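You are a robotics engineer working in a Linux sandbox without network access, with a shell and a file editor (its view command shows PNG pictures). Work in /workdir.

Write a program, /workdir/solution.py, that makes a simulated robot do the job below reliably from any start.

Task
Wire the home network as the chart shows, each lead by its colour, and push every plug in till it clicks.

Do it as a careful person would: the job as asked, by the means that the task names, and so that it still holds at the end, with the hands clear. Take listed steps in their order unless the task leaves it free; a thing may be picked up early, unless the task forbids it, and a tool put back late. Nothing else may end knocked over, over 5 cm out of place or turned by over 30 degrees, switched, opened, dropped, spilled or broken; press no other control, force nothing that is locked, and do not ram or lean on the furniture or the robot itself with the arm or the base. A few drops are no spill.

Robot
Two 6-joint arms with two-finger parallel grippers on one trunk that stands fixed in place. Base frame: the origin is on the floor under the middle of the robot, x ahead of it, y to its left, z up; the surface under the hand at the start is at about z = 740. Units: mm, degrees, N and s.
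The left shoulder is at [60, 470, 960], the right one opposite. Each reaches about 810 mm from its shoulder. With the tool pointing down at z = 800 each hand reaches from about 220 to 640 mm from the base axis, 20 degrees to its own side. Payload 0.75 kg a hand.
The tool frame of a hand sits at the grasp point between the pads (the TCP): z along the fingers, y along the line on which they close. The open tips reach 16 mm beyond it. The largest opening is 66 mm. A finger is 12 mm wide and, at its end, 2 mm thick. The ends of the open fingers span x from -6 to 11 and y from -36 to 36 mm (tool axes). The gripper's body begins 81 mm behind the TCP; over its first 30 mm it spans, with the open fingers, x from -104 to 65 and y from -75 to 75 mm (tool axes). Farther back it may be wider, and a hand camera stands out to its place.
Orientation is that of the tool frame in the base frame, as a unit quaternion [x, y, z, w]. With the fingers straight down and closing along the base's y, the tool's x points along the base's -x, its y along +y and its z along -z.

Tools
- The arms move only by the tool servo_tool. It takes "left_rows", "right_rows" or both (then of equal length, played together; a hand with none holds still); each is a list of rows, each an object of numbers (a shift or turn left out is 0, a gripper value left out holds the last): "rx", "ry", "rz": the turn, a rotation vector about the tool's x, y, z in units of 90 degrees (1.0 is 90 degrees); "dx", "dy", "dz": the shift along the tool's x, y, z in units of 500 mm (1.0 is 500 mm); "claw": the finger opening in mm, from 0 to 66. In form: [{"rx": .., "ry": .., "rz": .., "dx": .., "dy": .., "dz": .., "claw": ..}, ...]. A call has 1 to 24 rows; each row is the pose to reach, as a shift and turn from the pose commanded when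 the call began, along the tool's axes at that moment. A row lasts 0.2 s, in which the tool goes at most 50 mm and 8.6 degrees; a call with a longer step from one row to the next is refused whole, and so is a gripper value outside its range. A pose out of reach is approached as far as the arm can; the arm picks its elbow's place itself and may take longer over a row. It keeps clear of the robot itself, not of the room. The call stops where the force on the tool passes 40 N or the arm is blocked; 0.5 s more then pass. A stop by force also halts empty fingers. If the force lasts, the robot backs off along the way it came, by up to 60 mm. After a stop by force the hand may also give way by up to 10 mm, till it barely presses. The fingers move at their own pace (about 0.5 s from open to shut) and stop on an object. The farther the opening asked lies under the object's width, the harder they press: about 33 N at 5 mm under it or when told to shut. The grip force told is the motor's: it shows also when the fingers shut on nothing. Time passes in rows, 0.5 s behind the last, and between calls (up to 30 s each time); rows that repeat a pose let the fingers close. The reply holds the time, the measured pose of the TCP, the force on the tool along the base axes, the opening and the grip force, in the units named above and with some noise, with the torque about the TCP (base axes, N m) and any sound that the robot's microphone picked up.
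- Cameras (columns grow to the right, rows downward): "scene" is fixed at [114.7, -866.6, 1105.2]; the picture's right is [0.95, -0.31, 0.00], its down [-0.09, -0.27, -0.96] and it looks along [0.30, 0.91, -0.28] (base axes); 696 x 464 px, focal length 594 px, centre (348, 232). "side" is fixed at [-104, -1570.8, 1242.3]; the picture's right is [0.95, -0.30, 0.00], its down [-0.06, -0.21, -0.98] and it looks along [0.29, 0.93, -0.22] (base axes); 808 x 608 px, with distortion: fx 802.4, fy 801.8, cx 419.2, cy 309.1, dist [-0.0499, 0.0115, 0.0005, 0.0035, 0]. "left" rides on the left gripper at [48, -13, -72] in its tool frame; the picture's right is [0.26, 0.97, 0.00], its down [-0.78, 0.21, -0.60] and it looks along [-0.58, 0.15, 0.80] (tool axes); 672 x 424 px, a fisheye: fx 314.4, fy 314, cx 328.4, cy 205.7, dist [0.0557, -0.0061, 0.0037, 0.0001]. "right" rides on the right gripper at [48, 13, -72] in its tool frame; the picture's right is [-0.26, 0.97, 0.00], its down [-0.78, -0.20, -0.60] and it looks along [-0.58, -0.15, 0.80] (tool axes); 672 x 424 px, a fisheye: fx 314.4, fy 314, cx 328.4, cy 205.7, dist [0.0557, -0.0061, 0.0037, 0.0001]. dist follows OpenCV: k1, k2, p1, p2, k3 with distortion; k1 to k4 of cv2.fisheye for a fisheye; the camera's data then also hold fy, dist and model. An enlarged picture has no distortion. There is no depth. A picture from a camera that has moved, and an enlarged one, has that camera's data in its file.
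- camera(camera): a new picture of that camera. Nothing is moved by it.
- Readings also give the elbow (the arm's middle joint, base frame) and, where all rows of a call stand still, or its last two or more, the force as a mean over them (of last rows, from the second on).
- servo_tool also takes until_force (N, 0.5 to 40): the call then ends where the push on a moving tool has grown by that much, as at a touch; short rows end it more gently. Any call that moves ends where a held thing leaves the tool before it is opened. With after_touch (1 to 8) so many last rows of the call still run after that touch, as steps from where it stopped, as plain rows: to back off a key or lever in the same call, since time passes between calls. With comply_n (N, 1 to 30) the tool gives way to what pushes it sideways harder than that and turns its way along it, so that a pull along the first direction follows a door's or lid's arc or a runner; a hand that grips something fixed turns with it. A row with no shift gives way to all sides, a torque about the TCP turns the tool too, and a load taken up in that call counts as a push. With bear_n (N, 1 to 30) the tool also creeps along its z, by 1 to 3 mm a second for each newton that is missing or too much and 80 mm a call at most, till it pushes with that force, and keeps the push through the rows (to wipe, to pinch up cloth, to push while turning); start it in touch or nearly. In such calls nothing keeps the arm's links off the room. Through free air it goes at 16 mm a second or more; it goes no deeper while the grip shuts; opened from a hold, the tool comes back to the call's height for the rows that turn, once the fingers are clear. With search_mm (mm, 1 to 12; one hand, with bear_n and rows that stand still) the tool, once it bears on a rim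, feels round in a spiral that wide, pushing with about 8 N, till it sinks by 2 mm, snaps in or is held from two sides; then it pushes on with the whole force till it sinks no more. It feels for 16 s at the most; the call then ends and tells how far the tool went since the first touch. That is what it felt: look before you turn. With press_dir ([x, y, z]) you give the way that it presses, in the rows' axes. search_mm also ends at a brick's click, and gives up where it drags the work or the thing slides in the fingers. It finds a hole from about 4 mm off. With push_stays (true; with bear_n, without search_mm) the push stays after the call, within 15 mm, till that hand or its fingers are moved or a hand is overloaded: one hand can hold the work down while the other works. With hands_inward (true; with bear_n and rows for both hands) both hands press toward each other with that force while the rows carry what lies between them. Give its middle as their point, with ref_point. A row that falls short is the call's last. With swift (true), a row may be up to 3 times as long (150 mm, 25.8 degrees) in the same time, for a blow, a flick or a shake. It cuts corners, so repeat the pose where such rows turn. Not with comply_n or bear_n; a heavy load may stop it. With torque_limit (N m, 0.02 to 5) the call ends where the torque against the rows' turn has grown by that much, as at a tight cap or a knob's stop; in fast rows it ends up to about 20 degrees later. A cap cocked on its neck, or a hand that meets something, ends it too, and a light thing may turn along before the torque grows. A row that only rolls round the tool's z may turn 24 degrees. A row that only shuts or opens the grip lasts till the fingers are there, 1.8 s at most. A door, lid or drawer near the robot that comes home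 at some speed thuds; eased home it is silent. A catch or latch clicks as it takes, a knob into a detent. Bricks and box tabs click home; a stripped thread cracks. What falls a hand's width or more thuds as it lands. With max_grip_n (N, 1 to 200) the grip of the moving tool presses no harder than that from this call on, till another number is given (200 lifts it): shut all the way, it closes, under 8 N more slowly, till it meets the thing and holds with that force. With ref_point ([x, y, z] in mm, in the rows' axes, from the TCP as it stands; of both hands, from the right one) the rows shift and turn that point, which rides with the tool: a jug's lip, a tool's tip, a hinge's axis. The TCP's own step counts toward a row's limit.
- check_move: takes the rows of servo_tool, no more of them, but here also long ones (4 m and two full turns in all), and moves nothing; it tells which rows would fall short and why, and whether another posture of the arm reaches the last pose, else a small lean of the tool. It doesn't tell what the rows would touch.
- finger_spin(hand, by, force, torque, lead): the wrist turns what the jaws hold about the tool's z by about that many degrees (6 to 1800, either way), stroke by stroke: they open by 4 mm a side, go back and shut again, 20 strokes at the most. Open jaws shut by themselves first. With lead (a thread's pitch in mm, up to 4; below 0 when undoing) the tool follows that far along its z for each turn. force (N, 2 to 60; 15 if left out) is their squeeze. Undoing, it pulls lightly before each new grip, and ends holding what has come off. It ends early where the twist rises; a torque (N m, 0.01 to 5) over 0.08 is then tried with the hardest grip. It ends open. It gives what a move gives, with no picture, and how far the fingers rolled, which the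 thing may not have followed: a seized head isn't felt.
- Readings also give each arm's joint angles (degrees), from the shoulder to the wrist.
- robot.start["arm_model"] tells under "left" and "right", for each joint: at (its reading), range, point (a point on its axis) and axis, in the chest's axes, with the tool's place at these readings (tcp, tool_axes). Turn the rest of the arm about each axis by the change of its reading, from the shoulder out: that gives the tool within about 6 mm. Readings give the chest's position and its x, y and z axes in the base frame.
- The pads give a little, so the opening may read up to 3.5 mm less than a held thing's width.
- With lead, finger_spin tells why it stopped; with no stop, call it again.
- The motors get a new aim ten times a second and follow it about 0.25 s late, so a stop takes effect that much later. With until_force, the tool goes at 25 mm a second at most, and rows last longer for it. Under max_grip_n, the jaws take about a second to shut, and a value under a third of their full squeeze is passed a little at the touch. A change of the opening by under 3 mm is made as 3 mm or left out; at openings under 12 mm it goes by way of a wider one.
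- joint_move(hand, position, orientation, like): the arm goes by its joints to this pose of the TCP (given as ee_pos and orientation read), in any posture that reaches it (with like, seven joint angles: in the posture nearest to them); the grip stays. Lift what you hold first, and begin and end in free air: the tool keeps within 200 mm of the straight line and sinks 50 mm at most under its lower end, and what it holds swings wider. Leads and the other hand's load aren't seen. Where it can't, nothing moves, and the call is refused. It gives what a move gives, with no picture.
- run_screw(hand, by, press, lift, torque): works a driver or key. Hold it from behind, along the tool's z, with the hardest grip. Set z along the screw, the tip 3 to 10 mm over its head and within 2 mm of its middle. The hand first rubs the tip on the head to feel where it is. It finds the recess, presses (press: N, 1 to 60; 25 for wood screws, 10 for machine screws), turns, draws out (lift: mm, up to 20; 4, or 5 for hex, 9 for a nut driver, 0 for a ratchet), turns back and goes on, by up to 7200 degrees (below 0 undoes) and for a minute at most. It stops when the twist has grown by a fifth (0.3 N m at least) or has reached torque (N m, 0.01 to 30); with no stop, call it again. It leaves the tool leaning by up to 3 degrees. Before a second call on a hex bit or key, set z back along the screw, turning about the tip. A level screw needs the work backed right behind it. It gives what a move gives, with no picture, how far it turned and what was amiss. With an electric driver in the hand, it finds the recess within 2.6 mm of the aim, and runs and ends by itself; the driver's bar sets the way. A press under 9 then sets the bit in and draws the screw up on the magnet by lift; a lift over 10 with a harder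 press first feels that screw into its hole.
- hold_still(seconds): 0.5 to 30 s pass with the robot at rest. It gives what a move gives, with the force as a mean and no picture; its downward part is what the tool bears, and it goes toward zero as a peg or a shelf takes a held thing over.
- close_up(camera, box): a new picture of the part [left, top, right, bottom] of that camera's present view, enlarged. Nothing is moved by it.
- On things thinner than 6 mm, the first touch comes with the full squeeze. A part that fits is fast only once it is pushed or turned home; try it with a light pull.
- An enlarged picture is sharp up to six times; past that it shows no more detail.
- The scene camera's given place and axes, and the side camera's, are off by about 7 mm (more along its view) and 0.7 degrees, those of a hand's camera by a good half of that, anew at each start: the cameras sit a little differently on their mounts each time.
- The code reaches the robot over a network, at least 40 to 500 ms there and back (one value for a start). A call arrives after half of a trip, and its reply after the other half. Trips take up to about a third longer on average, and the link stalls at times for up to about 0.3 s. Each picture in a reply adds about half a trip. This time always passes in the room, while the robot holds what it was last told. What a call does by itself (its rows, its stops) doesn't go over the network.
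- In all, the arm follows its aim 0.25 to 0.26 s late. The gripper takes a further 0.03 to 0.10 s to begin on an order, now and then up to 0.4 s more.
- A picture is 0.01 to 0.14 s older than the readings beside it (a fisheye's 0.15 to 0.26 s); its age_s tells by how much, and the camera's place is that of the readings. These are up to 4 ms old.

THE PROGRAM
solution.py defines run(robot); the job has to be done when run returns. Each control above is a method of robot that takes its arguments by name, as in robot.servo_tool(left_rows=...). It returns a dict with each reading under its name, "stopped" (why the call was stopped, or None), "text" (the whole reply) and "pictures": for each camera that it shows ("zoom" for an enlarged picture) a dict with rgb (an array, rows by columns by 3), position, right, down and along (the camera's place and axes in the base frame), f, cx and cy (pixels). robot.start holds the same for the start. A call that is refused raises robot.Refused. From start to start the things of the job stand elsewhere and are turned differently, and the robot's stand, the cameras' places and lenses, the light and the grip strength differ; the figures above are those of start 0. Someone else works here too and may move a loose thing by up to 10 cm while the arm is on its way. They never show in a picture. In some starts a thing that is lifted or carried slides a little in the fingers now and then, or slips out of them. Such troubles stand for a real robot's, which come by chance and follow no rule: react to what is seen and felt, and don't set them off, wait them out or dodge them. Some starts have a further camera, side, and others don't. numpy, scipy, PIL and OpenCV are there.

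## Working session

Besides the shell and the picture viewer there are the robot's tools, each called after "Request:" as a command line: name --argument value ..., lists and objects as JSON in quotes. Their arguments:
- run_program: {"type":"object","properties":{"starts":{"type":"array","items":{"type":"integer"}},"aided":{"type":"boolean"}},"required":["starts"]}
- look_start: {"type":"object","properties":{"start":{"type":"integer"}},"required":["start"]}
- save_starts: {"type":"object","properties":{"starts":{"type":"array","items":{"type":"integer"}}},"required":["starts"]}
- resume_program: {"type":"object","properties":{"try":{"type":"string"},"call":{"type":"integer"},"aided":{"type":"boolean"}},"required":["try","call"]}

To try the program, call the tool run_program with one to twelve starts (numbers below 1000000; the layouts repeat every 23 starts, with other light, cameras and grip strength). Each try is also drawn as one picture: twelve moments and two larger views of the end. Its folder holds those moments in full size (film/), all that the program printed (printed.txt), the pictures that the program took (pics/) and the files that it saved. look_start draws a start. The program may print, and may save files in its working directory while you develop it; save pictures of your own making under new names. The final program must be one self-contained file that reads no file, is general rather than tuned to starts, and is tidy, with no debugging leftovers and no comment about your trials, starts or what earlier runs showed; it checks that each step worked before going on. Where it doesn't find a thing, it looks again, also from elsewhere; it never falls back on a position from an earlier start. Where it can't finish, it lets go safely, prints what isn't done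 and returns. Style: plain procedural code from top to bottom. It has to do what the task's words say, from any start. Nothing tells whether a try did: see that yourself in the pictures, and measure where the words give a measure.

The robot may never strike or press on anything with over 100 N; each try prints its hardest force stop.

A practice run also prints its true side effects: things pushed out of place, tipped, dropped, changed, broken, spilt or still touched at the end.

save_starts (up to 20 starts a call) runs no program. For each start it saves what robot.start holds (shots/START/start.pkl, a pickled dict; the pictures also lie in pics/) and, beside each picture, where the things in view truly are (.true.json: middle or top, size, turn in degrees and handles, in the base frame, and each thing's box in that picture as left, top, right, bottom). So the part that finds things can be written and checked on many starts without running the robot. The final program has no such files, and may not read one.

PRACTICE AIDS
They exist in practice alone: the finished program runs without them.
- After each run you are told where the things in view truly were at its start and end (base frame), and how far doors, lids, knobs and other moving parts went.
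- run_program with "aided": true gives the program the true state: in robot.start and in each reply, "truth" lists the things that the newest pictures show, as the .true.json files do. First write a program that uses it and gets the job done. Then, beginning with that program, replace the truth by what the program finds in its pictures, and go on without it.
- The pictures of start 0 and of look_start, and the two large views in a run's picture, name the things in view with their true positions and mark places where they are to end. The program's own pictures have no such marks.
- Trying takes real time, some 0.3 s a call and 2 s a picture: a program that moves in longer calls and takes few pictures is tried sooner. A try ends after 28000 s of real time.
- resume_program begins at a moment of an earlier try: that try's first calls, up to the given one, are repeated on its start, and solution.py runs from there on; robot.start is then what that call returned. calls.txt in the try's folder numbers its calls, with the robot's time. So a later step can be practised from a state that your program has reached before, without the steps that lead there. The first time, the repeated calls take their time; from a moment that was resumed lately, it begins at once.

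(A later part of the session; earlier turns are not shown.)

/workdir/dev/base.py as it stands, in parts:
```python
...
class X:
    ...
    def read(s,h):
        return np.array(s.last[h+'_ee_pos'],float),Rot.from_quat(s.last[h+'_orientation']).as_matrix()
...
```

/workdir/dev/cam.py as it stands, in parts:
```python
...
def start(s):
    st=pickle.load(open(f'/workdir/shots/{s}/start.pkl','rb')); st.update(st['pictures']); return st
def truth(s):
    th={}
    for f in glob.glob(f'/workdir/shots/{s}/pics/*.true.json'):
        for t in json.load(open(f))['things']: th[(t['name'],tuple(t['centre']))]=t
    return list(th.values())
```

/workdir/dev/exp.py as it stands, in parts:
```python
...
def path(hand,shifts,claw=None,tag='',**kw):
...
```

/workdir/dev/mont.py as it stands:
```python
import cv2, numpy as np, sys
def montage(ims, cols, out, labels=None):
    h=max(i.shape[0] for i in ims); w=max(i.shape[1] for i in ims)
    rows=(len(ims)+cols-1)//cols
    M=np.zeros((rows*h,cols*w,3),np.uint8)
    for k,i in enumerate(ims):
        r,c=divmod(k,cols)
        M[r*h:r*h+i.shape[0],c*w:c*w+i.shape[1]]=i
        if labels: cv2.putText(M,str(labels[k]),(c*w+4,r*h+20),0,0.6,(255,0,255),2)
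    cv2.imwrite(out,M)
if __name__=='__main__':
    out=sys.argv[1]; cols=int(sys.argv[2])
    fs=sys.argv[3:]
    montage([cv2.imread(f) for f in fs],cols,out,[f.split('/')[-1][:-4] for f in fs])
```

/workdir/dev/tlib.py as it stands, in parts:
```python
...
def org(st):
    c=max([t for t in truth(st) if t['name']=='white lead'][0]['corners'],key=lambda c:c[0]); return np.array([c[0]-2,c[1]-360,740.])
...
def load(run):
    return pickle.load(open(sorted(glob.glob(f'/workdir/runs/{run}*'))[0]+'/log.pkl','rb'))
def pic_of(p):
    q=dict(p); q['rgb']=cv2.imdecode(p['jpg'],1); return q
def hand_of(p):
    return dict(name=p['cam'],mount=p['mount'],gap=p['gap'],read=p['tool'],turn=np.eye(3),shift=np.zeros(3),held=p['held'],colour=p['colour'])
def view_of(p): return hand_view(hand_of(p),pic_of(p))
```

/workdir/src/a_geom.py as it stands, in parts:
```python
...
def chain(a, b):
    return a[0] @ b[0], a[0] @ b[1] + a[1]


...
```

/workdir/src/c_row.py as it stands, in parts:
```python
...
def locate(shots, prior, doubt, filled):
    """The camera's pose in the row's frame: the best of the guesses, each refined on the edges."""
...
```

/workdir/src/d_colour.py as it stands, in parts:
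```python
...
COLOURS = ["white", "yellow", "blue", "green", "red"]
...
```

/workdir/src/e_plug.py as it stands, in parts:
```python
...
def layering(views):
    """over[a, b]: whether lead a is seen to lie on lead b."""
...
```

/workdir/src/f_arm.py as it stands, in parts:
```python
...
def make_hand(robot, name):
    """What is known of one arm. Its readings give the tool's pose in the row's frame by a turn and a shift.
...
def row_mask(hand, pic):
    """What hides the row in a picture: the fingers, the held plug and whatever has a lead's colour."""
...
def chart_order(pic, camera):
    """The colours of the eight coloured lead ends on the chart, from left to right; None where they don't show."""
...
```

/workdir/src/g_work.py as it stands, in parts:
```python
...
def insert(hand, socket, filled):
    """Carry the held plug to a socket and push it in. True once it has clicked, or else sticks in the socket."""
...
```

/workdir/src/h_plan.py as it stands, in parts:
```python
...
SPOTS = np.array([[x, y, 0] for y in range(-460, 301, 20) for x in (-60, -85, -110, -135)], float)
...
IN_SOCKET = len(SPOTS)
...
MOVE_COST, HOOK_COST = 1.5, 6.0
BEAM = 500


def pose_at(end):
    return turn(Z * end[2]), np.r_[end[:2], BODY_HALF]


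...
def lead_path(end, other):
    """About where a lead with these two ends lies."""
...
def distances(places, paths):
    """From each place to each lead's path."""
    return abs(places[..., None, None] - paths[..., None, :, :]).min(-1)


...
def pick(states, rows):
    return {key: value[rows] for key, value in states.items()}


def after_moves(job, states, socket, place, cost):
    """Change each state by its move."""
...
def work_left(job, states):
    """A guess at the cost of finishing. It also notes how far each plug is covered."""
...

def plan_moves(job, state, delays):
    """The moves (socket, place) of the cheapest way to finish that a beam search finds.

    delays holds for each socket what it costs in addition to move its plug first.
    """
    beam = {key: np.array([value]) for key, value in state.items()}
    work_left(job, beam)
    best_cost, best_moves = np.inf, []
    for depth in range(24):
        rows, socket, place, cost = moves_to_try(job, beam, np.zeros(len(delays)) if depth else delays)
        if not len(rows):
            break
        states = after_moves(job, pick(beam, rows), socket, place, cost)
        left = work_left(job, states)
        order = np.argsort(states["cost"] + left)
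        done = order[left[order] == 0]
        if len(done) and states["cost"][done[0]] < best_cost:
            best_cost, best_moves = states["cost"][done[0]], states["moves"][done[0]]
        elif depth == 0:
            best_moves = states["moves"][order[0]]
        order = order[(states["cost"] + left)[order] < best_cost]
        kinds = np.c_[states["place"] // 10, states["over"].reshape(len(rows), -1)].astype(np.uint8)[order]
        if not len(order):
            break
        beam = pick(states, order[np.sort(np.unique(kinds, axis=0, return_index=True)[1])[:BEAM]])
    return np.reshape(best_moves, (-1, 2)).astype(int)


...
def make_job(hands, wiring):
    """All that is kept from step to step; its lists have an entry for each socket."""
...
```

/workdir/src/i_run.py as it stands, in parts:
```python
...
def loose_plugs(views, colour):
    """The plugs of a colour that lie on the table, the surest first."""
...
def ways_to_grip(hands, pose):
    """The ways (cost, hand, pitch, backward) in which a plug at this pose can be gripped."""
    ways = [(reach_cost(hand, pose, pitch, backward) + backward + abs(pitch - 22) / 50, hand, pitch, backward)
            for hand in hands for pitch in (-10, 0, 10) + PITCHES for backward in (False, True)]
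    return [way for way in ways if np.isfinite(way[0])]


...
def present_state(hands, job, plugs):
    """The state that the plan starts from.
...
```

Request:
run_program --starts '[92,93,94,95,96,97,98,99,100,101,102,103]' --aided false

```text
start 92: the program ran to its end; ended at 1946 s after 1180 calls; force stops 0; side effects: none; picture: runs/028_start92/film.png
truly, at the start (base frame, mm): yellow lead middle [361.0, 80.0, 743.0]; yellow plug middle [474.0, 135.0, 747.0], turned -90.0 degrees; yellow plug middle [474.0, 25.0, 747.0], turned -90.0 degrees; blue lead middle [301.0, -324.0, 743.0]; blue plug middle [418.0, -279.0, 747.0], turned -95.0 degrees; blue plug middle [409.0, -389.0, 747.0], turned -95.0 degrees; green lead middle [292.0, 174.0, 744.0]; green plug middle [409.0, 217.0, 747.0], turned -96.0 degrees; green plug middle [398.0, 107.0, 748.0], turned -96.0 degrees; red lead middle [318.0, -196.0, 743.0]; red plug middle [392.0, -96.0, 747.0], turned -63.0 degrees; red plug middle [443.0, -193.0, 747.0], turned -63.0 degrees; white lead middle [402.0, 345.0, 748.0]; white plug middle [440.0, 271.0, 747.0], turned -82.0 degrees; wiring chart middle [763.0, 70.0, 873.0], turned -86.0 degrees
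truly, at the end (base frame, mm): yellow lead middle [405.0, 163.0, 769.0]; yellow plug middle [513.0, 214.0, 773.0], turned -88.0 degrees; yellow plug middle [513.0, 111.0, 773.0], turned -92.0 degrees; blue lead middle [409.0, -43.0, 755.0]; blue plug middle [513.0, 59.0, 773.0], turned -88.0 degrees; blue plug middle [513.0, -145.0, 773.0], turned -92.0 degrees; green lead middle [418.0, -121.0, 759.0]; green plug middle [512.0, 9.0, 773.0], turned -89.0 degrees; green plug middle [513.0, -250.0, 772.0], turned -90.0 degrees; red lead middle [435.0, -195.0, 756.0]; red plug middle [513.0, -41.0, 773.0], turned -88.0 degrees; red plug middle [513.0, -350.0, 773.0], turned -92.0 degrees; white lead middle [430.0, 339.0, 755.0]; white plug middle [512.0, 275.0, 773.0], turned -91.0 degrees

start 93: the program ran to its end; ended at 1726 s after 986 calls; force stops 0; side effects: none; picture: runs/028_start93/film.png
truly, at the start (base frame, mm): yellow lead middle [351.0, 83.0, 744.0]; yellow plug middle [475.0, 102.0, 747.0], turned -106.0 degrees; yellow plug middle [442.0, -3.0, 747.0], turned -108.0 degrees; blue lead middle [283.0, -386.0, 743.0]; blue plug middle [379.0, -307.0, 747.0], turned -76.0 degrees; blue plug middle [405.0, -414.0, 747.0], turned -76.0 degrees; green lead middle [288.0, 104.0, 743.0]; green plug middle [399.0, 161.0, 747.0], turned -89.0 degrees; green plug middle [401.0, 51.0, 747.0], turned -90.0 degrees; red lead middle [313.0, -176.0, 743.0]; red plug middle [435.0, -148.0, 747.0], turned -103.0 degrees; red plug middle [410.0, -255.0, 747.0], turned -103.0 degrees; white lead middle [410.0, 309.0, 748.0]; white plug middle [467.0, 251.0, 747.0], turned -90.0 degrees
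truly, at the end (base frame, mm): yellow lead middle [402.0, 115.0, 756.0]; yellow plug middle [513.0, 165.0, 773.0], turned -91.0 degrees; yellow plug middle [513.0, 60.0, 773.0], turned -92.0 degrees; blue lead middle [409.0, -93.0, 756.0]; blue plug middle [513.0, 9.0, 773.0], turned -88.0 degrees; blue plug middle [513.0, -195.0, 773.0], turned -92.0 degrees; green lead middle [418.0, -169.0, 759.0]; green plug middle [513.0, -41.0, 773.0], turned -89.0 degrees; green plug middle [513.0, -300.0, 773.0], turned -92.0 degrees; red lead middle [435.0, -246.0, 758.0]; red plug middle [513.0, -91.0, 773.0], turned -88.0 degrees; red plug middle [513.0, -400.0, 773.0], turned -92.0 degrees; white lead middle [430.0, 284.0, 755.0]; white plug middle [511.0, 225.0, 773.0], turned -92.0 degrees

start 94: the program ran to its end; ended at 1802 s after 924 calls; force stops 1, the hardest at 40 N; side effects: none; picture: runs/028_start94/film.png
truly, at the start (base frame, mm): yellow lead middle [358.0, 21.0, 744.0]; yellow plug middle [478.0, 67.0, 747.0], turned -98.0 degrees; yellow plug middle [463.0, -42.0, 747.0], turned -98.0 degrees; blue lead middle [298.0, -350.0, 743.0]; blue plug middle [389.0, -265.0, 747.0], turned -73.0 degrees; blue plug middle [422.0, -369.0, 747.0], turned -73.0 degrees; green lead middle [349.0, 165.0, 743.0]; green plug middle [463.0, 216.0, 747.0], turned -92.0 degrees; green plug middle [459.0, 106.0, 747.0], turned -92.0 degrees; red lead middle [271.0, -5.0, 743.0]; red plug middle [395.0, -20.0, 747.0], turned -123.0 degrees; red plug middle [336.0, -112.0, 747.0], turned -123.0 degrees; white lead middle [399.0, 372.0, 748.0]; white plug middle [436.0, 308.0, 747.0], turned -93.0 degrees
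truly, at the end (base frame, mm): yellow lead middle [404.0, 150.0, 756.0]; yellow plug middle [513.0, 215.0, 773.0], turned -91.0 degrees; yellow plug middle [513.0, 110.0, 773.0], turned -90.0 degrees; blue lead middle [409.0, -43.0, 756.0]; blue plug middle [513.0, 59.0, 773.0], turned -88.0 degrees; blue plug middle [513.0, -145.0, 773.0], turned -92.0 degrees; green lead middle [419.0, -121.0, 761.0]; green plug middle [513.0, 9.0, 773.0], turned -89.0 degrees; green plug middle [513.0, -251.0, 773.0], turned -89.0 degrees; red lead middle [435.0, -195.0, 758.0]; red plug middle [513.0, -41.0, 773.0], turned -88.0 degrees; red plug middle [513.0, -350.0, 773.0], turned -92.0 degrees; white lead middle [430.0, 336.0, 755.0]; white plug middle [512.0, 275.0, 773.0], turned -92.0 degrees

start 95: the program ran to its end; ended at 1496 s after 892 calls; force stops 0; side effects: none; picture: runs/028_start95/film.png
truly, at the start (base frame, mm): yellow lead middle [305.0, 39.0, 743.0]; yellow plug middle [428.0, 62.0, 747.0], turned -106.0 degrees; yellow plug middle [399.0, -44.0, 747.0], turned -106.0 degrees; blue lead middle [283.0, -154.0, 743.0]; blue plug middle [400.0, -182.0, 747.0], turned -129.0 degrees; blue plug middle [356.0, -247.0, 747.0], turned -114.0 degrees; green lead middle [347.0, 200.0, 743.0]; green plug middle [469.0, 230.0, 747.0], turned -102.0 degrees; green plug middle [445.0, 122.0, 747.0], turned -102.0 degrees; red lead middle [332.0, -165.0, 744.0]; red plug middle [434.0, -93.0, 747.0], turned -81.0 degrees; red plug middle [453.0, -207.0, 747.0], turned -84.0 degrees; white lead middle [400.0, 350.0, 748.0]; white plug middle [436.0, 278.0, 747.0], turned -83.0 degrees
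truly, at the end (base frame, mm): yellow lead middle [402.0, 162.0, 756.0]; yellow plug middle [513.0, 215.0, 773.0], turned -91.0 degrees; yellow plug middle [513.0, 110.0, 773.0], turned -90.0 degrees; blue lead middle [409.0, -42.0, 755.0]; blue plug middle [513.0, 59.0, 773.0], turned -89.0 degrees; blue plug middle [513.0, -145.0, 773.0], turned -91.0 degrees; green lead middle [419.0, -120.0, 760.0]; green plug middle [513.0, 9.0, 773.0], turned -89.0 degrees; green plug middle [513.0, -250.0, 773.0], turned -90.0 degrees; red lead middle [435.0, -196.0, 758.0]; red plug middle [512.0, -41.0, 773.0], turned -87.0 degrees; red plug middle [513.0, -350.0, 773.0], turned -92.0 degrees; white lead middle [430.0, 339.0, 755.0]; white plug middle [511.0, 276.0, 773.0], turned -92.0 degrees

start 96: the program ran to its end; ended at 1766 s after 875 calls; force stops 0; side effects: none; picture: runs/028_start96/film.png
truly, at the start (base frame, mm): yellow lead middle [313.0, -70.0, 743.0]; yellow plug middle [415.0, 4.0, 747.0], turned -80.0 degrees; yellow plug middle [434.0, -105.0, 747.0], turned -80.0 degrees; blue lead middle [294.0, -411.0, 743.0]; blue plug middle [396.0, -339.0, 747.0], turned -81.0 degrees; blue plug middle [414.0, -448.0, 747.0], turned -81.0 degrees; green lead middle [349.0, 82.0, 743.0]; green plug middle [452.0, 153.0, 747.0], turned -81.0 degrees; green plug middle [468.0, 44.0, 747.0], turned -81.0 degrees; red lead middle [317.0, -205.0, 743.0]; red plug middle [438.0, -173.0, 747.0], turned -101.0 degrees; red plug middle [416.0, -281.0, 747.0], turned -101.0 degrees; white lead middle [398.0, 325.0, 748.0]; white plug middle [432.0, 267.0, 747.0], turned -85.0 degrees
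truly, at the end (base frame, mm): yellow lead middle [402.0, 114.0, 757.0]; yellow plug middle [513.0, 165.0, 773.0], turned -91.0 degrees; yellow plug middle [513.0, 61.0, 774.0], turned -92.0 degrees; blue lead middle [409.0, -95.0, 756.0]; blue plug middle [513.0, 9.0, 773.0], turned -88.0 degrees; blue plug middle [513.0, -196.0, 773.0], turned -89.0 degrees; green lead middle [419.0, -170.0, 755.0]; green plug middle [513.0, -41.0, 773.0], turned -88.0 degrees; green plug middle [513.0, -300.0, 773.0], turned -91.0 degrees; red lead middle [435.0, -246.0, 758.0]; red plug middle [513.0, -91.0, 773.0], turned -88.0 degrees; red plug middle [513.0, -400.0, 773.0], turned -92.0 degrees; white lead middle [430.0, 288.0, 754.0]; white plug middle [511.0, 225.0, 773.0], turned -92.0 degrees

start 97: the program did not end by itself; ended at 51 s after 28 calls; force stops 0; side effects: none; picture: runs/028_start97/film.png
truly, at the start (base frame, mm): yellow lead middle [345.0, -58.0, 743.0]; yellow plug middle [451.0, 9.0, 747.0], turned -84.0 degrees; yellow plug middle [462.0, -101.0, 747.0], turned -84.0 degrees; blue lead middle [301.0, -370.0, 743.0]; blue plug middle [401.0, -295.0, 747.0], turned -79.0 degrees; blue plug middle [422.0, -403.0, 747.0], turned -79.0 degrees; green lead middle [323.0, 179.0, 743.0]; green plug middle [447.0, 191.0, 747.0], turned -111.0 degrees; green plug middle [409.0, 88.0, 747.0], turned -111.0 degrees; red lead middle [359.0, -227.0, 743.0]; red plug middle [466.0, -162.0, 747.0], turned -85.0 degrees; red plug middle [476.0, -271.0, 747.0], turned -85.0 degrees; white lead middle [414.0, 304.0, 748.0]; white plug middle [477.0, 242.0, 747.0], turned -88.0 degrees
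truly, at the end (base frame, mm): yellow lead middle [345.0, -58.0, 743.0]; yellow plug middle [451.0, 9.0, 747.0], turned -84.0 degrees; yellow plug middle [462.0, -101.0, 747.0], turned -84.0 degrees; blue lead middle [301.0, -370.0, 743.0]; blue plug middle [401.0, -295.0, 747.0], turned -79.0 degrees; blue plug middle [422.0, -403.0, 747.0], turned -79.0 degrees; green lead middle [323.0, 179.0, 743.0]; green plug middle [447.0, 191.0, 747.0], turned -111.0 degrees; green plug middle [409.0, 88.0, 747.0], turned -111.0 degrees; red lead middle [359.0, -227.0, 743.0]; red plug middle [466.0, -162.0, 747.0], turned -85.0 degrees; red plug middle [476.0, -271.0, 747.0], turned -85.0 degrees; white lead middle [414.0, 304.0, 748.0]; white plug middle [477.0, 242.0, 747.0], turned -88.0 degrees

start 98: the program ran to its end; ended at 1783 s after 938 calls; force stops 0; side effects: none; picture: runs/028_start98/film.png
truly, at the start (base frame, mm): yellow lead middle [308.0, 55.0, 743.0]; yellow plug middle [426.0, 97.0, 747.0], turned -96.0 degrees; yellow plug middle [414.0, -12.0, 747.0], turned -96.0 degrees; blue lead middle [342.0, -219.0, 743.0]; blue plug middle [470.0, -224.0, 747.0], turned -116.0 degrees; blue plug middle [415.0, -319.0, 747.0], turned -119.0 degrees; green lead middle [341.0, 283.0, 743.0]; green plug middle [464.0, 306.0, 747.0], turned -106.0 degrees; green plug middle [435.0, 200.0, 747.0], turned -106.0 degrees; red lead middle [342.0, -94.0, 743.0]; red plug middle [462.0, -64.0, 747.0], turned -101.0 degrees; red plug middle [442.0, -172.0, 747.0], turned -105.0 degrees; white lead middle [396.0, 433.0, 748.0]; white plug middle [426.0, 380.0, 747.0], turned -83.0 degrees
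truly, at the end (base frame, mm): yellow lead middle [402.0, 212.0, 756.0]; yellow plug middle [513.0, 265.0, 773.0], turned -90.0 degrees; yellow plug middle [513.0, 160.0, 773.0], turned -92.0 degrees; blue lead middle [409.0, 8.0, 755.0]; blue plug middle [512.0, 110.0, 773.0], turned -89.0 degrees; blue plug middle [513.0, -94.0, 773.0], turned -91.0 degrees; green lead middle [419.0, -69.0, 759.0]; green plug middle [512.0, 60.0, 773.0], turned -89.0 degrees; green plug middle [513.0, -200.0, 773.0], turned -89.0 degrees; red lead middle [439.0, -156.0, 757.0]; red plug middle [512.0, 9.0, 773.0], turned -87.0 degrees; red plug middle [513.0, -300.0, 773.0], turned -91.0 degrees; white lead middle [430.0, 388.0, 754.0]; white plug middle [511.0, 325.0, 772.0], turned -89.0 degrees

start 99: the program ran to its end; ended at 1455 s after 881 calls; force stops 0; side effects: none; picture: runs/028_start99/film.png
truly, at the start (base frame, mm): yellow lead middle [310.0, -24.0, 743.0]; yellow plug middle [412.0, 48.0, 747.0], turned -81.0 degrees; yellow plug middle [431.0, -61.0, 747.0], turned -83.0 degrees; blue lead middle [275.0, -180.0, 743.0]; blue plug middle [395.0, -143.0, 747.0], turned -98.0 degrees; blue plug middle [378.0, -252.0, 747.0], turned -99.0 degrees; green lead middle [276.0, 143.0, 743.0]; green plug middle [389.0, 196.0, 747.0], turned -91.0 degrees; green plug middle [387.0, 86.0, 747.0], turned -91.0 degrees; red lead middle [245.0, 9.0, 745.0]; red plug middle [369.0, -11.0, 748.0], turned -125.0 degrees; red plug middle [302.0, -103.0, 748.0], turned -126.0 degrees; white lead middle [355.0, 342.0, 748.0]; white plug middle [399.0, 268.0, 747.0], turned -84.0 degrees; wiring chart middle [734.0, 93.0, 873.0], turned -82.0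 degrees
truly, at the end (base frame, mm): yellow lead middle [352.0, 163.0, 756.0]; yellow plug middle [463.0, 215.0, 773.0], turned -89.0 degrees; yellow plug middle [463.0, 110.0, 773.0], turned -92.0 degrees; blue lead middle [359.0, -42.0, 755.0]; blue plug middle [462.0, 59.0, 773.0], turned -89.0 degrees; blue plug middle [463.0, -145.0, 773.0], turned -92.0 degrees; green lead middle [369.0, -121.0, 759.0]; green plug middle [463.0, 9.0, 773.0], turned -88.0 degrees; green plug middle [463.0, -250.0, 773.0], turned -90.0 degrees; red lead middle [384.0, -196.0, 761.0]; red plug middle [463.0, -41.0, 773.0], turned -88.0 degrees; red plug middle [463.0, -349.0, 773.0], turned -92.0 degrees; white lead middle [380.0, 338.0, 754.0]; white plug middle [462.0, 275.0, 772.0], turned -90.0 degrees

start 100: the program did not end by itself; ended at 39 s after 23 calls; force stops 0; side effects: none; picture: runs/028_start100/film.png
truly, at the start (base frame, mm): yellow lead middle [348.0, 52.0, 744.0]; yellow plug middle [468.0, 91.0, 747.0], turned -99.0 degrees; yellow plug middle [451.0, -18.0, 747.0], turned -97.0 degrees; blue lead middle [328.0, -195.0, 743.0]; blue plug middle [431.0, -123.0, 747.0], turned -81.0 degrees; blue plug middle [448.0, -231.0, 747.0], turned -81.0 degrees; green lead middle [292.0, 157.0, 745.0]; green plug middle [413.0, 182.0, 747.0], turned -104.0 degrees; green plug middle [388.0, 74.0, 748.0], turned -106.0 degrees; red lead middle [342.0, -13.0, 743.0]; red plug middle [455.0, 39.0, 747.0], turned -92.0 degrees; red plug middle [452.0, -71.0, 747.0], turned -92.0 degrees; white lead middle [411.0, 388.0, 748.0]; white plug middle [466.0, 311.0, 747.0], turned -88.0 degrees
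truly, at the end (base frame, mm): yellow lead middle [348.0, 52.0, 744.0]; yellow plug middle [468.0, 91.0, 747.0], turned -99.0 degrees; yellow plug middle [451.0, -18.0, 747.0], turned -97.0 degrees; blue lead middle [328.0, -195.0, 743.0]; blue plug middle [431.0, -123.0, 747.0], turned -81.0 degrees; blue plug middle [448.0, -231.0, 747.0], turned -81.0 degrees; green lead middle [292.0, 157.0, 745.0]; green plug middle [413.0, 182.0, 747.0], turned -104.0 degrees; green plug middle [388.0, 74.0, 748.0], turned -106.0 degrees; red lead middle [342.0, -13.0, 743.0]; red plug middle [455.0, 39.0, 747.0], turned -92.0 degrees; red plug middle [452.0, -71.0, 747.0], turned -92.0 degrees; white lead middle [411.0, 388.0, 748.0]; white plug middle [466.0, 311.0, 747.0], turned -88.0 degrees

start 101: the program ran to its end; ended at 1222 s after 776 calls; force stops 0; side effects: none; picture: runs/028_start101/film.png
truly, at the start (base frame, mm): yellow lead middle [340.0, 96.0, 744.0]; yellow plug middle [458.0, 143.0, 747.0], turned -94.0 degrees; yellow plug middle [447.0, 34.0, 747.0], turned -94.0 degrees; blue lead middle [256.0, -149.0, 744.0]; blue plug middle [383.0, -148.0, 747.0], turned -114.0 degrees; blue plug middle [334.0, -244.0, 747.0], turned -113.0 degrees; green lead middle [311.0, 63.0, 743.0]; green plug middle [433.0, 91.0, 747.0], turned -103.0 degrees; green plug middle [408.0, -16.0, 747.0], turned -103.0 degrees; red lead middle [317.0, -128.0, 743.0]; red plug middle [437.0, -88.0, 747.0], turned -95.0 degrees; red plug middle [421.0, -197.0, 747.0], turned -99.0 degrees; white lead middle [400.0, 359.0, 748.0]; white plug middle [437.0, 295.0, 747.0], turned -82.0 degrees
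truly, at the end (base frame, mm): yellow lead middle [402.0, 165.0, 756.0]; yellow plug middle [513.0, 215.0, 773.0], turned -91.0 degrees; yellow plug middle [513.0, 110.0, 773.0], turned -92.0 degrees; blue lead middle [409.0, -41.0, 772.0]; blue plug middle [513.0, 60.0, 773.0], turned -92.0 degrees; blue plug middle [513.0, -144.0, 773.0], turned -92.0 degrees; green lead middle [420.0, -120.0, 755.0]; green plug middle [513.0, 9.0, 773.0], turned -89.0 degrees; green plug middle [513.0, -250.0, 773.0], turned -90.0 degrees; red lead middle [434.0, -196.0, 758.0]; red plug middle [512.0, -41.0, 773.0], turned -87.0 degrees; red plug middle [513.0, -349.0, 773.0], turned -92.0 degrees; white lead middle [430.0, 339.0, 754.0]; white plug middle [512.0, 275.0, 773.0], turned -91.0 degrees

start 102: the program ran to its end; ended at 1302 s after 813 calls; force stops 0; side effects: none; picture: runs/028_start102/film.png
truly, at the start (base frame, mm): yellow lead middle [339.0, 67.0, 744.0]; yellow plug middle [416.0, 157.0, 747.0], turned -72.0 degrees; yellow plug middle [470.0, 59.0, 747.0], turned -70.0 degrees; blue lead middle [292.0, -231.0, 745.0]; blue plug middle [409.0, -175.0, 748.0], turned -92.0 degrees; blue plug middle [398.0, -310.0, 747.0], turned -100.0 degrees; green lead middle [333.0, 55.0, 743.0]; green plug middle [451.0, 117.0, 747.0], turned -83.0 degrees; green plug middle [439.0, 6.0, 747.0], turned -85.0 degrees; red lead middle [323.0, -220.0, 743.0]; red plug middle [409.0, -131.0, 747.0], turned -71.0 degrees; red plug middle [449.0, -233.0, 747.0], turned -70.0 degrees; white lead middle [414.0, 357.0, 748.0]; white plug middle [478.0, 300.0, 747.0], turned -88.0 degrees
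truly, at the end (base frame, mm): yellow lead middle [402.0, 165.0, 756.0]; yellow plug middle [513.0, 215.0, 773.0], turned -91.0 degrees; yellow plug middle [512.0, 110.0, 774.0], turned -92.0 degrees; blue lead middle [409.0, -43.0, 755.0]; blue plug middle [512.0, 60.0, 773.0], turned -90.0 degrees; blue plug middle [513.0, -145.0, 773.0], turned -91.0 degrees; green lead middle [418.0, -119.0, 760.0]; green plug middle [513.0, 9.0, 773.0], turned -88.0 degrees; green plug middle [513.0, -250.0, 773.0], turned -92.0 degrees; red lead middle [436.0, -196.0, 757.0]; red plug middle [513.0, -41.0, 773.0], turned -88.0 degrees; red plug middle [513.0, -349.0, 773.0], turned -92.0 degrees; white lead middle [430.0, 336.0, 754.0]; white plug middle [512.0, 275.0, 772.0], turned -90.0 degrees

start 103: the program did not end by itself; ended at 41 s after 24 calls; force stops 0; side effects: none; picture: runs/028_start103/film.png
truly, at the start (base frame, mm): yellow lead middle [346.0, 72.0, 743.0]; yellow plug middle [434.0, 154.0, 747.0], turned -78.0 degrees; yellow plug middle [477.0, 47.0, 747.0], turned -77.0 degrees; blue lead middle [312.0, -270.0, 743.0]; blue plug middle [398.0, -179.0, 747.0], turned -69.0 degrees; blue plug middle [437.0, -282.0, 747.0], turned -69.0 degrees; green lead middle [322.0, 172.0, 744.0]; green plug middle [444.0, 216.0, 747.0], turned -92.0 degrees; green plug middle [423.0, 101.0, 748.0], turned -98.0 degrees; red lead middle [261.0, 31.0, 744.0]; red plug middle [381.0, 72.0, 748.0], turned -97.0 degrees; red plug middle [364.0, -37.0, 747.0], turned -94.0 degrees; white lead middle [404.0, 448.0, 748.0]; white plug middle [448.0, 368.0, 747.0], turned -92.0 degrees
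truly, at the end (base frame, mm): yellow lead middle [346.0, 72.0, 743.0]; yellow plug middle [434.0, 154.0, 747.0], turned -78.0 degrees; yellow plug middle [477.0, 47.0, 747.0], turned -77.0 degrees; blue lead middle [312.0, -270.0, 743.0]; blue plug middle [398.0, -179.0, 747.0], turned -69.0 degrees; blue plug middle [437.0, -282.0, 747.0], turned -69.0 degrees; green lead middle [322.0, 172.0, 744.0]; green plug middle [444.0, 216.0, 747.0], turned -92.0 degrees; green plug middle [423.0, 101.0, 748.0], turned -98.0 degrees; red lead middle [261.0, 31.0, 744.0]; red plug middle [381.0, 72.0, 748.0], turned -97.0 degrees; red plug middle [364.0, -37.0, 747.0], turned -94.0 degrees; white lead middle [404.0, 448.0, 748.0]; white plug middle [448.0, 368.0, 747.0], turned -92.0 degrees
```

```bash
cd /workdir; for s in 97 100 103; do echo "== $s"; cat runs/028_start$s/printed.txt | tail -20; tail -25 runs/028_start$s/log.txt | cut -c1-200; tail -4 runs/028_start$s/calls.txt; ls runs/028_start$s; done
```

```text
== 97
 [14] . r d [ -2.3 276.9   1.1] at [-259.5  -31.7  237.5]  F [-1.5 -2.9 -0.5] gap 65.9    [-3 83 64]
 [15] . r d [16.   4.2 18.5] at [-244.3  -24.4  256.7]  F [-2.7 -4.   0. ] gap 65.9    [-3 88 63]
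 [16] look pic 3 right True (158, 0.99) [-536.2   17.8 -740.7] [ 4.   2.8 -1.8]
 [17] . r d [  12.  -132.8   -4.8] at [-230.2 -148.7  264.8]  F [2.6 2.9 0.6] gap 65.9    [ 8 91 46]
 [18] look pic 4 right True (133, 0.92) [-534.3   20.3 -737.4] [ 4.6  1.6 -2.3]
 [19] . r d [ -15.6 -143.3  -10.3] at [-241.1 -289.2  278.1]  F [2.7 2.  0.4] gap 65.9    [ 0 80 33]
 [20] . r d [ -3.2  -0.5 -15.5] at [-243.4 -291.4  262.1]  F [2.3 2.5 0. ] gap 65.9    [ 0 77 33]
 [21] look pic 5 right True (101, 0.81) [-532.1   21.7 -736.7] [ 4.9  0.9 -2.4]
 [22] . l d [   0.5 -272.5   -5.1] at [-253.3   57.8  248. ]  F [-1.5  2.8 -0.5] gap 65.9    [-3 84 64]
 [23] . l d [14.6 -3.2 11.9] at [-237.7   52.   258.4]  F [-2.2  4.2 -1.2] gap 65.9    [-3 87 63]
 [24] look pic 6 left True (145, 0.96) [-528.8   15.1 -739.2] [-2.4  0.6  2.8]
 [25] . l d [ 10.5 132.3  -2.9] at [-218.3  180.1  260.2]  F [ 2.2 -2.9  0.3] gap 65.9    [ 8 90 45]
 [26] look pic 7 left True (117, 0.95) [-527.8   15.2 -738.5] [-1.9  0.2  2.9]
 [27] . l d [-20.1 145.   -4.2] at [-233.   329.2  270.5]  F [ 2.7 -1.   0.5] gap 65.9    [ 0 79 32]
 [28] look pic 8 left False (46, 0.94) [-527.8   15.2 -738.5] [-1.9  0.2  2.9]
[28] stock False filled [] missing []
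[28]   plug wB white@[-46.7 256.4   7.6] h-0 1.1 0.87 
[28]   plug yB yellow@[-73.8  23.9   7.5] h6 1.12 0.92 
[28]   plug yA yellow@[-62.  -86.    7.6] h4 1.03 0.9 
[28]   plug bB blue@[-122.6 -280.8    7.6] h11 1.18 0.68 
[28]   plug bA blue@[-101.4 -389.2    7.5] h12 1.05 0.98 
[28]   plug gB green@[-77.8 206.5   7.5] h-20 1.14 1.0 
[28]   plug gA green@[-116.5  103.5    7.5] h-21 1.12 0.98 
[28]   plug rB red@[ -58.3 -147.1    7.5] h5 1.05 1.0 
[28]   plug rA red@[ -48.  -256.6    7.5] h6 1.06 1.0 
25 47.0 s servo_tool
26 47.3 s camera
27 50.5 s servo_tool
28 50.8 s camera
calls.txt
film
film.png
log.txt
pics
printed.txt
solution.py
== 100
 [9] . r d [ -6.9 118.5  99.2] at [-129.  -280.5  282.9]  F [ 0.2 -0.3  0.4] gap 66.0    [-71  25  86]
 [11] . r d [-97.3 -74.1 107.4] at [-236.8 -402.8  251.9]  F [-1.4  0.1 -1.3] gap 66.0    [ 0 76 33]
[11] chart {'white': [0], 'yellow': [1, 2], 'blue': [3, 6], 'green': [4, 7], 'red': [5, 8]}
 [12] . r d [  2.9 273.    1.6] at [-240.1 -130.6  254.5]  F [-1.9 -4.2 -1.5] gap 66.0    [-2 88 63]
 [13] look pic 3 right True (126, 0.92) [-528.2  -85.6 -743.5] [ 0.2  1.2 -0.2]
 [14] . r d [  13.  -129.3   -2.1] at [-226.3 -250.8  249.6]  F [2.3 3.2 0.3] gap 66.0    [ 8 88 46]
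 [15] look pic 4 right True (109, 0.86) [-527.9  -83.5 -740.8] [ 0.7  0.4 -0.6]
 [16] . r d [ -12.8 -144.9    2.6] at [-238.7 -395.3  267.1]  F [1.4 2.4 0.2] gap 66.0    [ 0 78 34]
 [17] look pic 5 right True (60, 0.71) [-528.3  -82.6 -739.7] [ 1.1  0.2 -0.5]
 [18] . l d [   2.2 -265.7    4.9] at [-231.5  -42.   265.1]  F [-1.2  4.  -1.3] gap 66.0    [-2 87 61]
 [19] look pic 6 left True (128, 0.93) [-526.5  -87.8 -740.5] [ 0.  -0.3 -1.6]
 [20] . l d [  2.  124.5  -3.4] at [-225.7   78.2  252.1]  F [ 1.8 -2.7  0.4] gap 66.0    [ 8 88 46]
 [21] look pic 7 left True (141, 0.95) [-525.6  -87.6 -740.2] [-0.5 -0.6 -1.5]
 [22] . l d [-10.4 144.2   2.1] at [-243.1  224.7  265.3]  F [ 2.5 -1.6  0.1] gap 66.0    [ 0 78 34]
 [23] look pic 8 left True (92, 0.93) [-525.8  -86.8 -739.8] [-0.3 -0.7 -1.5]
[23] stock False filled [] missing []
[23]   plug wB white@[-58.  225.9   7.7] h1 1.19 1.0 
[23]   plug yB yellow@[-55.6   6.3   7.7] h-12 0.98 0.89 
[23]   plug yA yellow@[ -72.1 -102.8    7.6] h-9 0.97 0.87 
[23]   plug bB blue@[ -93.8 -208.3    7.6] h7 1.06 0.87 
[23]   plug bA blue@[ -75.3 -316.4    7.5] h8 1.11 0.9 
[23]   plug gB green@[-112.2   97.6    7.4] h-13 1.16 1.0 
[23]   plug gA green@[-136.6  -10.7    7.4] h-15 1.14 0.98 
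[23]   plug rB red@[-69.5 -46.    7.6] h-1 1.13 1.0 
[23]   plug rA red@[ -71.8 -156.     7.5] h-1 1.06 1.0 
20 36.2 s servo_tool
21 36.3 s camera
22 39.2 s servo_tool
23 39.2 s camera
calls.txt
film
film.png
log.txt
pics
printed.txt
solution.py
== 103
 [11] . r d [-93.1 -79.9 106.7] at [-235.7 -451.5  256.2]  F [-1.4 -1.6 -1.7] gap 65.9    [ 0 77 33]
[11] chart {'white': [0], 'yellow': [1, 2], 'blue': [3, 6], 'green': [4, 7], 'red': [5, 8]}
 [12] . r d [  1.5 275.1  -1.3] at [-247.4 -175.9  250.1]  F [-1.5 -4.3 -1.1] gap 65.9    [-2 86 64]
 [13] look pic 3 right True (116, 0.91) [-527.7 -136.6 -742.4] [ 0.6 -0.4 -2.2]
 [14] . r d [  20.5 -130.6    0.1] at [-218.2 -303.4  254.2]  F [2.8 2.7 0.4] gap 65.9    [ 8 89 46]
 [15] look pic 4 right True (89, 0.87) [-528.2 -136.6 -740.7] [ 0.3 -0.7 -2.1]
 [16] . r d [ -17.7 -143.5   -2.3] at [-234.  -447.6  264.8]  F [2.2 1.8 0.3] gap 65.9    [ 0 78 33]
 [17] look pic 5 right False (37, 0.84) [-528.2 -136.6 -740.7] [ 0.3 -0.7 -2.1]
 [18] . l d [ -15.1 -266.2   -2.7] at [-249.7  -92.6  260.2]  F [-1.7  3.4 -1.3] gap 65.9    [-2 86 64]
 [19] . l d [15.  -3.8  0.3] at [-234.5  -96.7  260.4]  F [-2.2  3.4 -1.3] gap 65.9    [-2 87 62]
 [20] look pic 6 left True (136, 0.98) [-524.9 -133.7 -739.8] [ 0.3 -0.9  2.7]
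 [21] . l d [  8.3 130.4  -3.6] at [-214.2   32.6  253. ]  F [ 2.5 -2.8  0.3] gap 65.9    [ 8 88 45]
 [22] look pic 7 left True (146, 0.95) [-524.6 -133.3 -740.3] [ 1.1 -0.8  2.4]
 [23] . l d [-19.8 144.    2.2] at [-228.9  175.3  260.5]  F [ 2.5 -2.1  0.7] gap 65.9    [ 0 77 33]
 [24] look pic 8 left True (109, 0.9) [-525.5 -134.  -740.4] [ 0.6 -0.6  2.6]
[24] stock False filled [] missing []
[24]   plug wB white@[-75.  232.8   7.6] h-5 1.07 0.85 
[24]   plug yB yellow@[-91.   19.6   7.6] h14 1.1 0.85 
[24]   plug yA yellow@[-46.3 -87.4   7.6] h16 1.03 0.86 
[24]   plug bB blue@[-126.5 -315.3    7.6] h21 1.15 0.98 
[24]   plug bA blue@[ -87.3 -418.1    7.5] h19 1.0 1.0 
[24]   plug gB green@[-81.2  81.7   7.4] h-1 1.16 1.0 
[24]   plug gA green@[-102.   -34.1    7.5] h-8 1.15 1.0 
[24]   plug rB red@[-143.3  -62.3    7.5] h-6 1.16 1.0 
[24]   plug rA red@[-160.7 -171.7    7.5] h-4 1.16 1.0 
21 37.6 s servo_tool
22 37.8 s camera
23 40.7 s servo_tool
24 40.8 s camera
calls.txt
film
film.png
log.txt
pics
printed.txt
solution.py
```

```bash
cd /workdir && python3 dev/sum.py 028
```

```text
028_start100: 
028_start101: wB! bB(-85,-80) yB! bA! yA(-85,120) rB! rA! gA(-135,-180) gB! STOP@487 bB(-110,20) bB(-60,60) gA!<T1.7>[2.3] bB! yA! | calls 776 cpu 287
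028_start102: wB! bB(-85,-100) yB! yA(-85,120) bA! gA(-60,-120) bB(-110,0) gB! rim rA! gA! rB! UNFIT@560 INS@560 bB(-110,40) bB! yA! rB! | calls 813 cpu 317
028_start103: 
028_start92: wB! yB! rB! bB(-60,-180) rA! gA(-85,100) yA! bA(-60,-260) bB(-110,0) bA! UNFIT@504 INS@504 bB! gA(-110,-80)<T7.7> DRAGT@607 gB(-110,140)[2.5] CORD@636 gA(-110,-80)[3.9] STOP@676 PUT@676 bA! EMPTY@771 gA(-110,-80)[3.3] GRIP@785 yA(-110,-60) DRAGT@813 gB(-85,120)[3.9] CORD@842 yA! gB(-85,300) DRAGT@942 gB(-135,120) gA(-110,-100) gB! gA! | calls 1180 cpu 459
028_start93: wB! yB! rB! rA! bB(-60,-180) gB(-135,120)[4.1] CORD@317 bA(-60,-240) yA(-60,100) bB(-85,0) gA(-110,40)[1.5] yA! bA! bB! gB(-110,120) gA(-110,-100) gB! NOCLICK@794 NOCLICK@804 NOCLICK@813 NOCLICK@823 INS@824 gA! gB! | calls 986 cpu 379
028_start94: yB! yA! gA(-85,-80)<T6.5>[2.1] DRAGT@156 rA(-85,-240) rB! rA! rim bB(-60,-180) bA(-60,-240) bB(-110,0) bB! bA! gA(-110,-80)[3.1] CORD@596 STOP@601 wB! gA(-110,-100) gB!<T7.7> DRAGT@731 gB!<T7.7>[4.9] DRAGT@764 gB! gA! | calls 924 cpu 361
028_start95: yB(-85,140) rA! gA(-85,20) rB(-60,-240) yA! bB(-110,-60) rB! bA! bB(-110,0) gA(-110,-80) bB! gA(-110,-80) gB![2.9] UNFIT@617 INS@617 wB! yB! gB! gA![1.9] | calls 892 cpu 385
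028_start96: gB(-135,120) yB! gA(-85,0) gB(-85,60) yA(-85,120) rB! rA! gA(-60,-200) gB! gA! bB(-60,-180) bA(-60,-240) yA! bB! bA! wB! | calls 875 cpu 344
028_start97: 
028_start98: yB! gA(-85,20) yA! rB! bB(-110,-140) bA! gB(-85,120) rA! bB(-110,-40) DRAGT@442 bB(-110,-40) gA(-110,-120) bB! gB! gA![2.9] UNFIT@668 INS@668 wB! gA![3.0] CORD@772 STOP@776 gA![2.6] CORD@811 gA(-85,-100)[1.8] DRAGT@845 gA![1.5] | calls 938 cpu 389
028_start99: rA(-60,-240)[1.3] rA(-60,-320) wB! rB(-60,-240) yB! yA(-60,100) bB(-85,-40) rB! rA! UNFIT@416 INS@416 bA! bB! rA! gA(-110,-80) yA(-85,-60) gB![1.9] yA! gA! | calls 881 cpu 376
```

```bash
cd /workdir && cat > dev/t_mem.py <<'EOF'
import sys,os,resource,tracemalloc; sys.path.insert(0,'/workdir/dev')
from tlib import *
import tlib
def rss(): return resource.getrusage(resource.RUSAGE_SELF).ru_maxrss/1024
print('after import',rss())
class R_: pass
r=R_(); r.start=start(0)
tracemalloc.start()
def peak(tag):
    c,p=tracemalloc.get_traced_memory(); print(f'{tag}: now {c/1e6:.0f} peak {p/1e6:.0f} rss {rss():.0f} t {time.process_time():.1f}',flush=True); tracemalloc.reset_peak()
hands=[make_hand(r,'right'),make_hand(r,'left')]; peak('hands')
wiring=dict(white=[0],yellow=[1,2],blue=[3,6],green=[4,7],red=[5,8])
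name={k:c[0]+('B' if k==min(v) else 'A') for c,v in wiring.items() for k in v}
for s in map(int,sys.argv[1:]):
    O=org(s); T=truth(s)
    for h in hands: h['shift']=-O
    job=make_job(hands,wiring); lead=job['lead']; ends=job['ends']; peak('job')
    for c,v in wiring.items():
        ends[v]=sorted([(*(np.array(t['centre'])-O)[:2],(t['yaw']+270)%360-180) for t in T if t['name']==c+' plug'],key=lambda a:-a[1])
    first=[wiring[c][0] for c in COLOURS]
    job['paths']=paths=lead_path(ends[first],ends[job['mate'][first]])
    o=np.arange(5); job['over']=(distances(paths,paths).min(1)<16)&(o[:,None]>o)
    st=present_state(hands,job,{})
    for k in range(9):
        ways=ways_to_grip(hands,pose_at(ends[k])); st['reach'][k]=[min([w[0] for w in ways if w[1] is h]+[20]) for h in hands]
    M=plan_moves(job,st,[0]*9); peak('plan')
    print(s,' '.join(f"{name[k]}{'!' if p==IN_SOCKET else '(%d,%d)'%tuple(SPOTS[p,:2])}" for k,p in M))
EOF
python3 dev/t_mem.py 5 8 11 0 1 2
cat > dev/t_mem2.py <<'EOF'
import sys,os,resource,tracemalloc; sys.path.insert(0,'/workdir/dev')
from tlib import *
L=load('028_start101'); P=[p for p in L['pics'][:14]]; del L
tracemalloc.start()
def peak(tag):
    c,p=tracemalloc.get_traced_memory(); print(f'{tag}: now {c/1e6:.0f} peak {p/1e6:.0f}',flush=True); tracemalloc.reset_peak()
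p=P[3]; pic=pic_of(p); h=hand_of(p); peak('pic')
locate([(pic,row_mask(h,pic))],chain(p['prior'],p['mount']),np.array([4,4,4,1,1,1.]),[]); peak('locate')
chart_order(pic_of(P[2]),chain(P[2]['tool'],P[2]['mount'])); peak('chart')
views=[dict(view_of(p),located=True) for p in P[3:9]]; peak('6 views')
for c in COLOURS: loose_plugs(views,c)
peak('plugs'); layering(views); peak('layering')
print([p['jpg'].nbytes//1000 for p in P], [pic_of(p)['rgb'].shape for p in P[8:]])
EOF
python3 dev/t_mem2.py; ls -la runs/028_start92/log.pkl; df -h /workdir | tail -1
```

```text
after import 80.5
hands: now 0 peak 2 rss 89 t 1.2
job: now 6 peak 8 rss 95 t 9.8
plan: now 6 peak 772 rss 844 t 19.3
5 gA(-110,60) gB(-135,120) wB! yB! yA(-85,140) rB! bB(-85,-120) bA! bB! rA! gA(-60,-140) gB! yA! gA!
job: now 6 peak 14 rss 844 t 28.7
plan: now 6 peak 776 rss 851 t 43.1
8 rA(-85,-260) rB(-110,-160) rA! yA(-85,-60) gA(-85,-120) gB(-85,120) gB(-85,80) wB! rB(-85,-260) gA(-110,-160) gB(-135,-100) yB! yA! gB! bB(-85,-60) gA! rB! bA! bB!
job: now 6 peak 14 rss 851 t 51.8
plan: now 6 peak 787 rss 865 t 61.6
11 rA(-60,-300) gA(-110,-180) gB(-85,-120) wB! yB! yA! rB! gB! gA! bB(-85,-160) bA(-85,-220) bB! bA! rA!
job: now 6 peak 14 rss 865 t 70.6
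plan: now 6 peak 785 rss 873 t 81.1
0 bB(-110,-180) wB! yA(-85,20) gA(-110,-80) rA! gB! yB! bA(-110,-240) yA! bB(-110,20) gA(-60,-240) bA! rB! gA! bB!
job: now 6 peak 14 rss 873 t 89.9
plan: now 6 peak 809 rss 902 t 98.6
1 rB! rA! gA(-110,-40) gB(-110,80) gA(-60,-160) gB! wB! gA! bB(-60,-120) bA! yB! yA! bB!
job: now 6 peak 14 rss 902 t 107.6
plan: now 6 peak 814 rss 902 t 120.6
2 rA(-85,-240) yA(-85,-140) rB(-110,-180) yA(-110,-60) rB! rA! yA(-110,-20) gA(-110,-80) wB! gB! gA! yB! bB(-60,-160) bA(-60,-220) yA! bB(-110,20) bA! bB!
pic: now 1 peak 1
locate: now 1 peak 31
chart: now 1 peak 13
6 views: now 110 peak 120
plugs: now 110 peak 138
layering: now 110 peak 119
[363, 437, 370, 376, 358, 342, 440, 431, 428, 416, 581, 410, 538, 553] [(424, 672, 3), (424, 672, 3), (672, 672, 3), (424, 672, 3), (672, 672, 3), (672, 672, 3)]
-rw-r--r-- 1 agent agent 125004560 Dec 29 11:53 runs/028_start92/log.pkl
/dev/vda        252G   13G   69G  16% /
```

```bash
cd /workdir && python3 - <<'EOF'
def sub(f,a,b,n=1):
    s=open(f).read(); assert s.count(a)==n,(f,a,s.count(a)); open(f,'w').write(s.replace(a,b))
A,B,C,D,E,F,G,H,I=['src/'+n+'.py' for n in 'a_geom b_finger c_row d_colour e_plug f_arm g_work h_plan i_run'.split()]
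sub(H,'''    return abs(places[..., None, None] - paths[..., None, :, :]).min(-1)
''','''    nearest = np.inf
    for points in np.moveaxis(paths, -1, 0):
        nearest = np.minimum(nearest, abs(places[..., None] - points[..., None, :]))
    return nearest
''')
sub(H,'''        states = after_moves(job, pick(beam, rows), socket, place, cost)
        left = work_left(job, states)
        order''','''        states, left = expand(job, beam, rows, socket, place, cost)
        order''')
sub(H,'''def plan_moves(job, state, delays):''','''def expand(job, beam, rows, socket, place, cost):
    """The most promising states that these moves lead to, and the work left in them. A batch at a time, for memory."""
    states, left = None, np.zeros(0)
    for k in range(0, len(rows), BATCH):
        part = slice(k, k + BATCH)
        more = after_moves(job, pick(beam, rows[part]), socket[part], place[part], cost[part])
        left = np.r_[left, work_left(job, more)]
        states = more if states is None else {key: np.concatenate([states[key], more[key]]) for key in more}
    return states, left


def plan_moves(job, state, delays):''')
sub(H,'BEAM = 500\n','BEAM, BATCH = 500, 2000\n')
EOF
python3 dev/t_mem.py 5 8
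```

```text
after import 80.6484375
hands: now 0 peak 2 rss 90 t 1.1
job: now 6 peak 8 rss 96 t 9.8
plan: now 6 peak 115 rss 215 t 19.2
5 gA(-110,60) gB(-135,120) wB! yB! yA(-85,140) rB! bB(-85,-120) bA! bB! rA! gA(-60,-140) gB! yA! gA!
job: now 6 peak 14 rss 215 t 27.8
plan: now 6 peak 116 rss 220 t 42.3
8 rA(-85,-260) rB(-110,-160) rA! yA(-85,-60) gA(-85,-120) gB(-85,120) gB(-85,80) wB! rB(-85,-260) gA(-110,-160) gB(-135,-100) yB! yA! gB! bB(-85,-60) gA! rB! bA! bB!
```

```bash
cd /workdir && python3 - <<'EOF'
import re
def sub(f,a,b,n=1):
    s=open(f).read(); assert s.count(a)==n,(f,a,s.count(a)); open(f,'w').write(s.replace(a,b))
H='src/h_plan.py'
s=open(H).read(); a=s.index('def expand('); b=s.index('def plan_moves('); open(H,'w').write(s[:a]+s[b:])
sub(H,'''        states, left = expand(job, beam, rows, socket, place, cost)
        order''','''        states = after_moves(job, pick(beam, rows), socket, place, cost)
        left = work_left(job, states)
        order''')
sub(H,'BEAM, BATCH = 500, 2000\n','BEAM = 500\n')
EOF
python3 dev/t_mem.py 5 8
```

```text
after import 80.6640625
hands: now 0 peak 2 rss 90 t 1.1
job: now 6 peak 8 rss 96 t 10.0
plan: now 6 peak 122 rss 226 t 18.0
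5 gA(-110,60) gB(-135,120) wB! yB! yA(-85,140) rB! bB(-85,-120) bA! bB! rA! gA(-60,-140) gB! yA! gA!
job: now 6 peak 14 rss 226 t 27.0
plan: now 6 peak 123 rss 234 t 38.9
8 rA(-85,-260) rB(-110,-160) rA! yA(-85,-60) gA(-85,-120) gB(-85,120) gB(-85,80) wB! rB(-85,-260) gA(-110,-160) gB(-135,-100) yB! yA! gB! bB(-85,-60) gA! rB! bA! bB!
```

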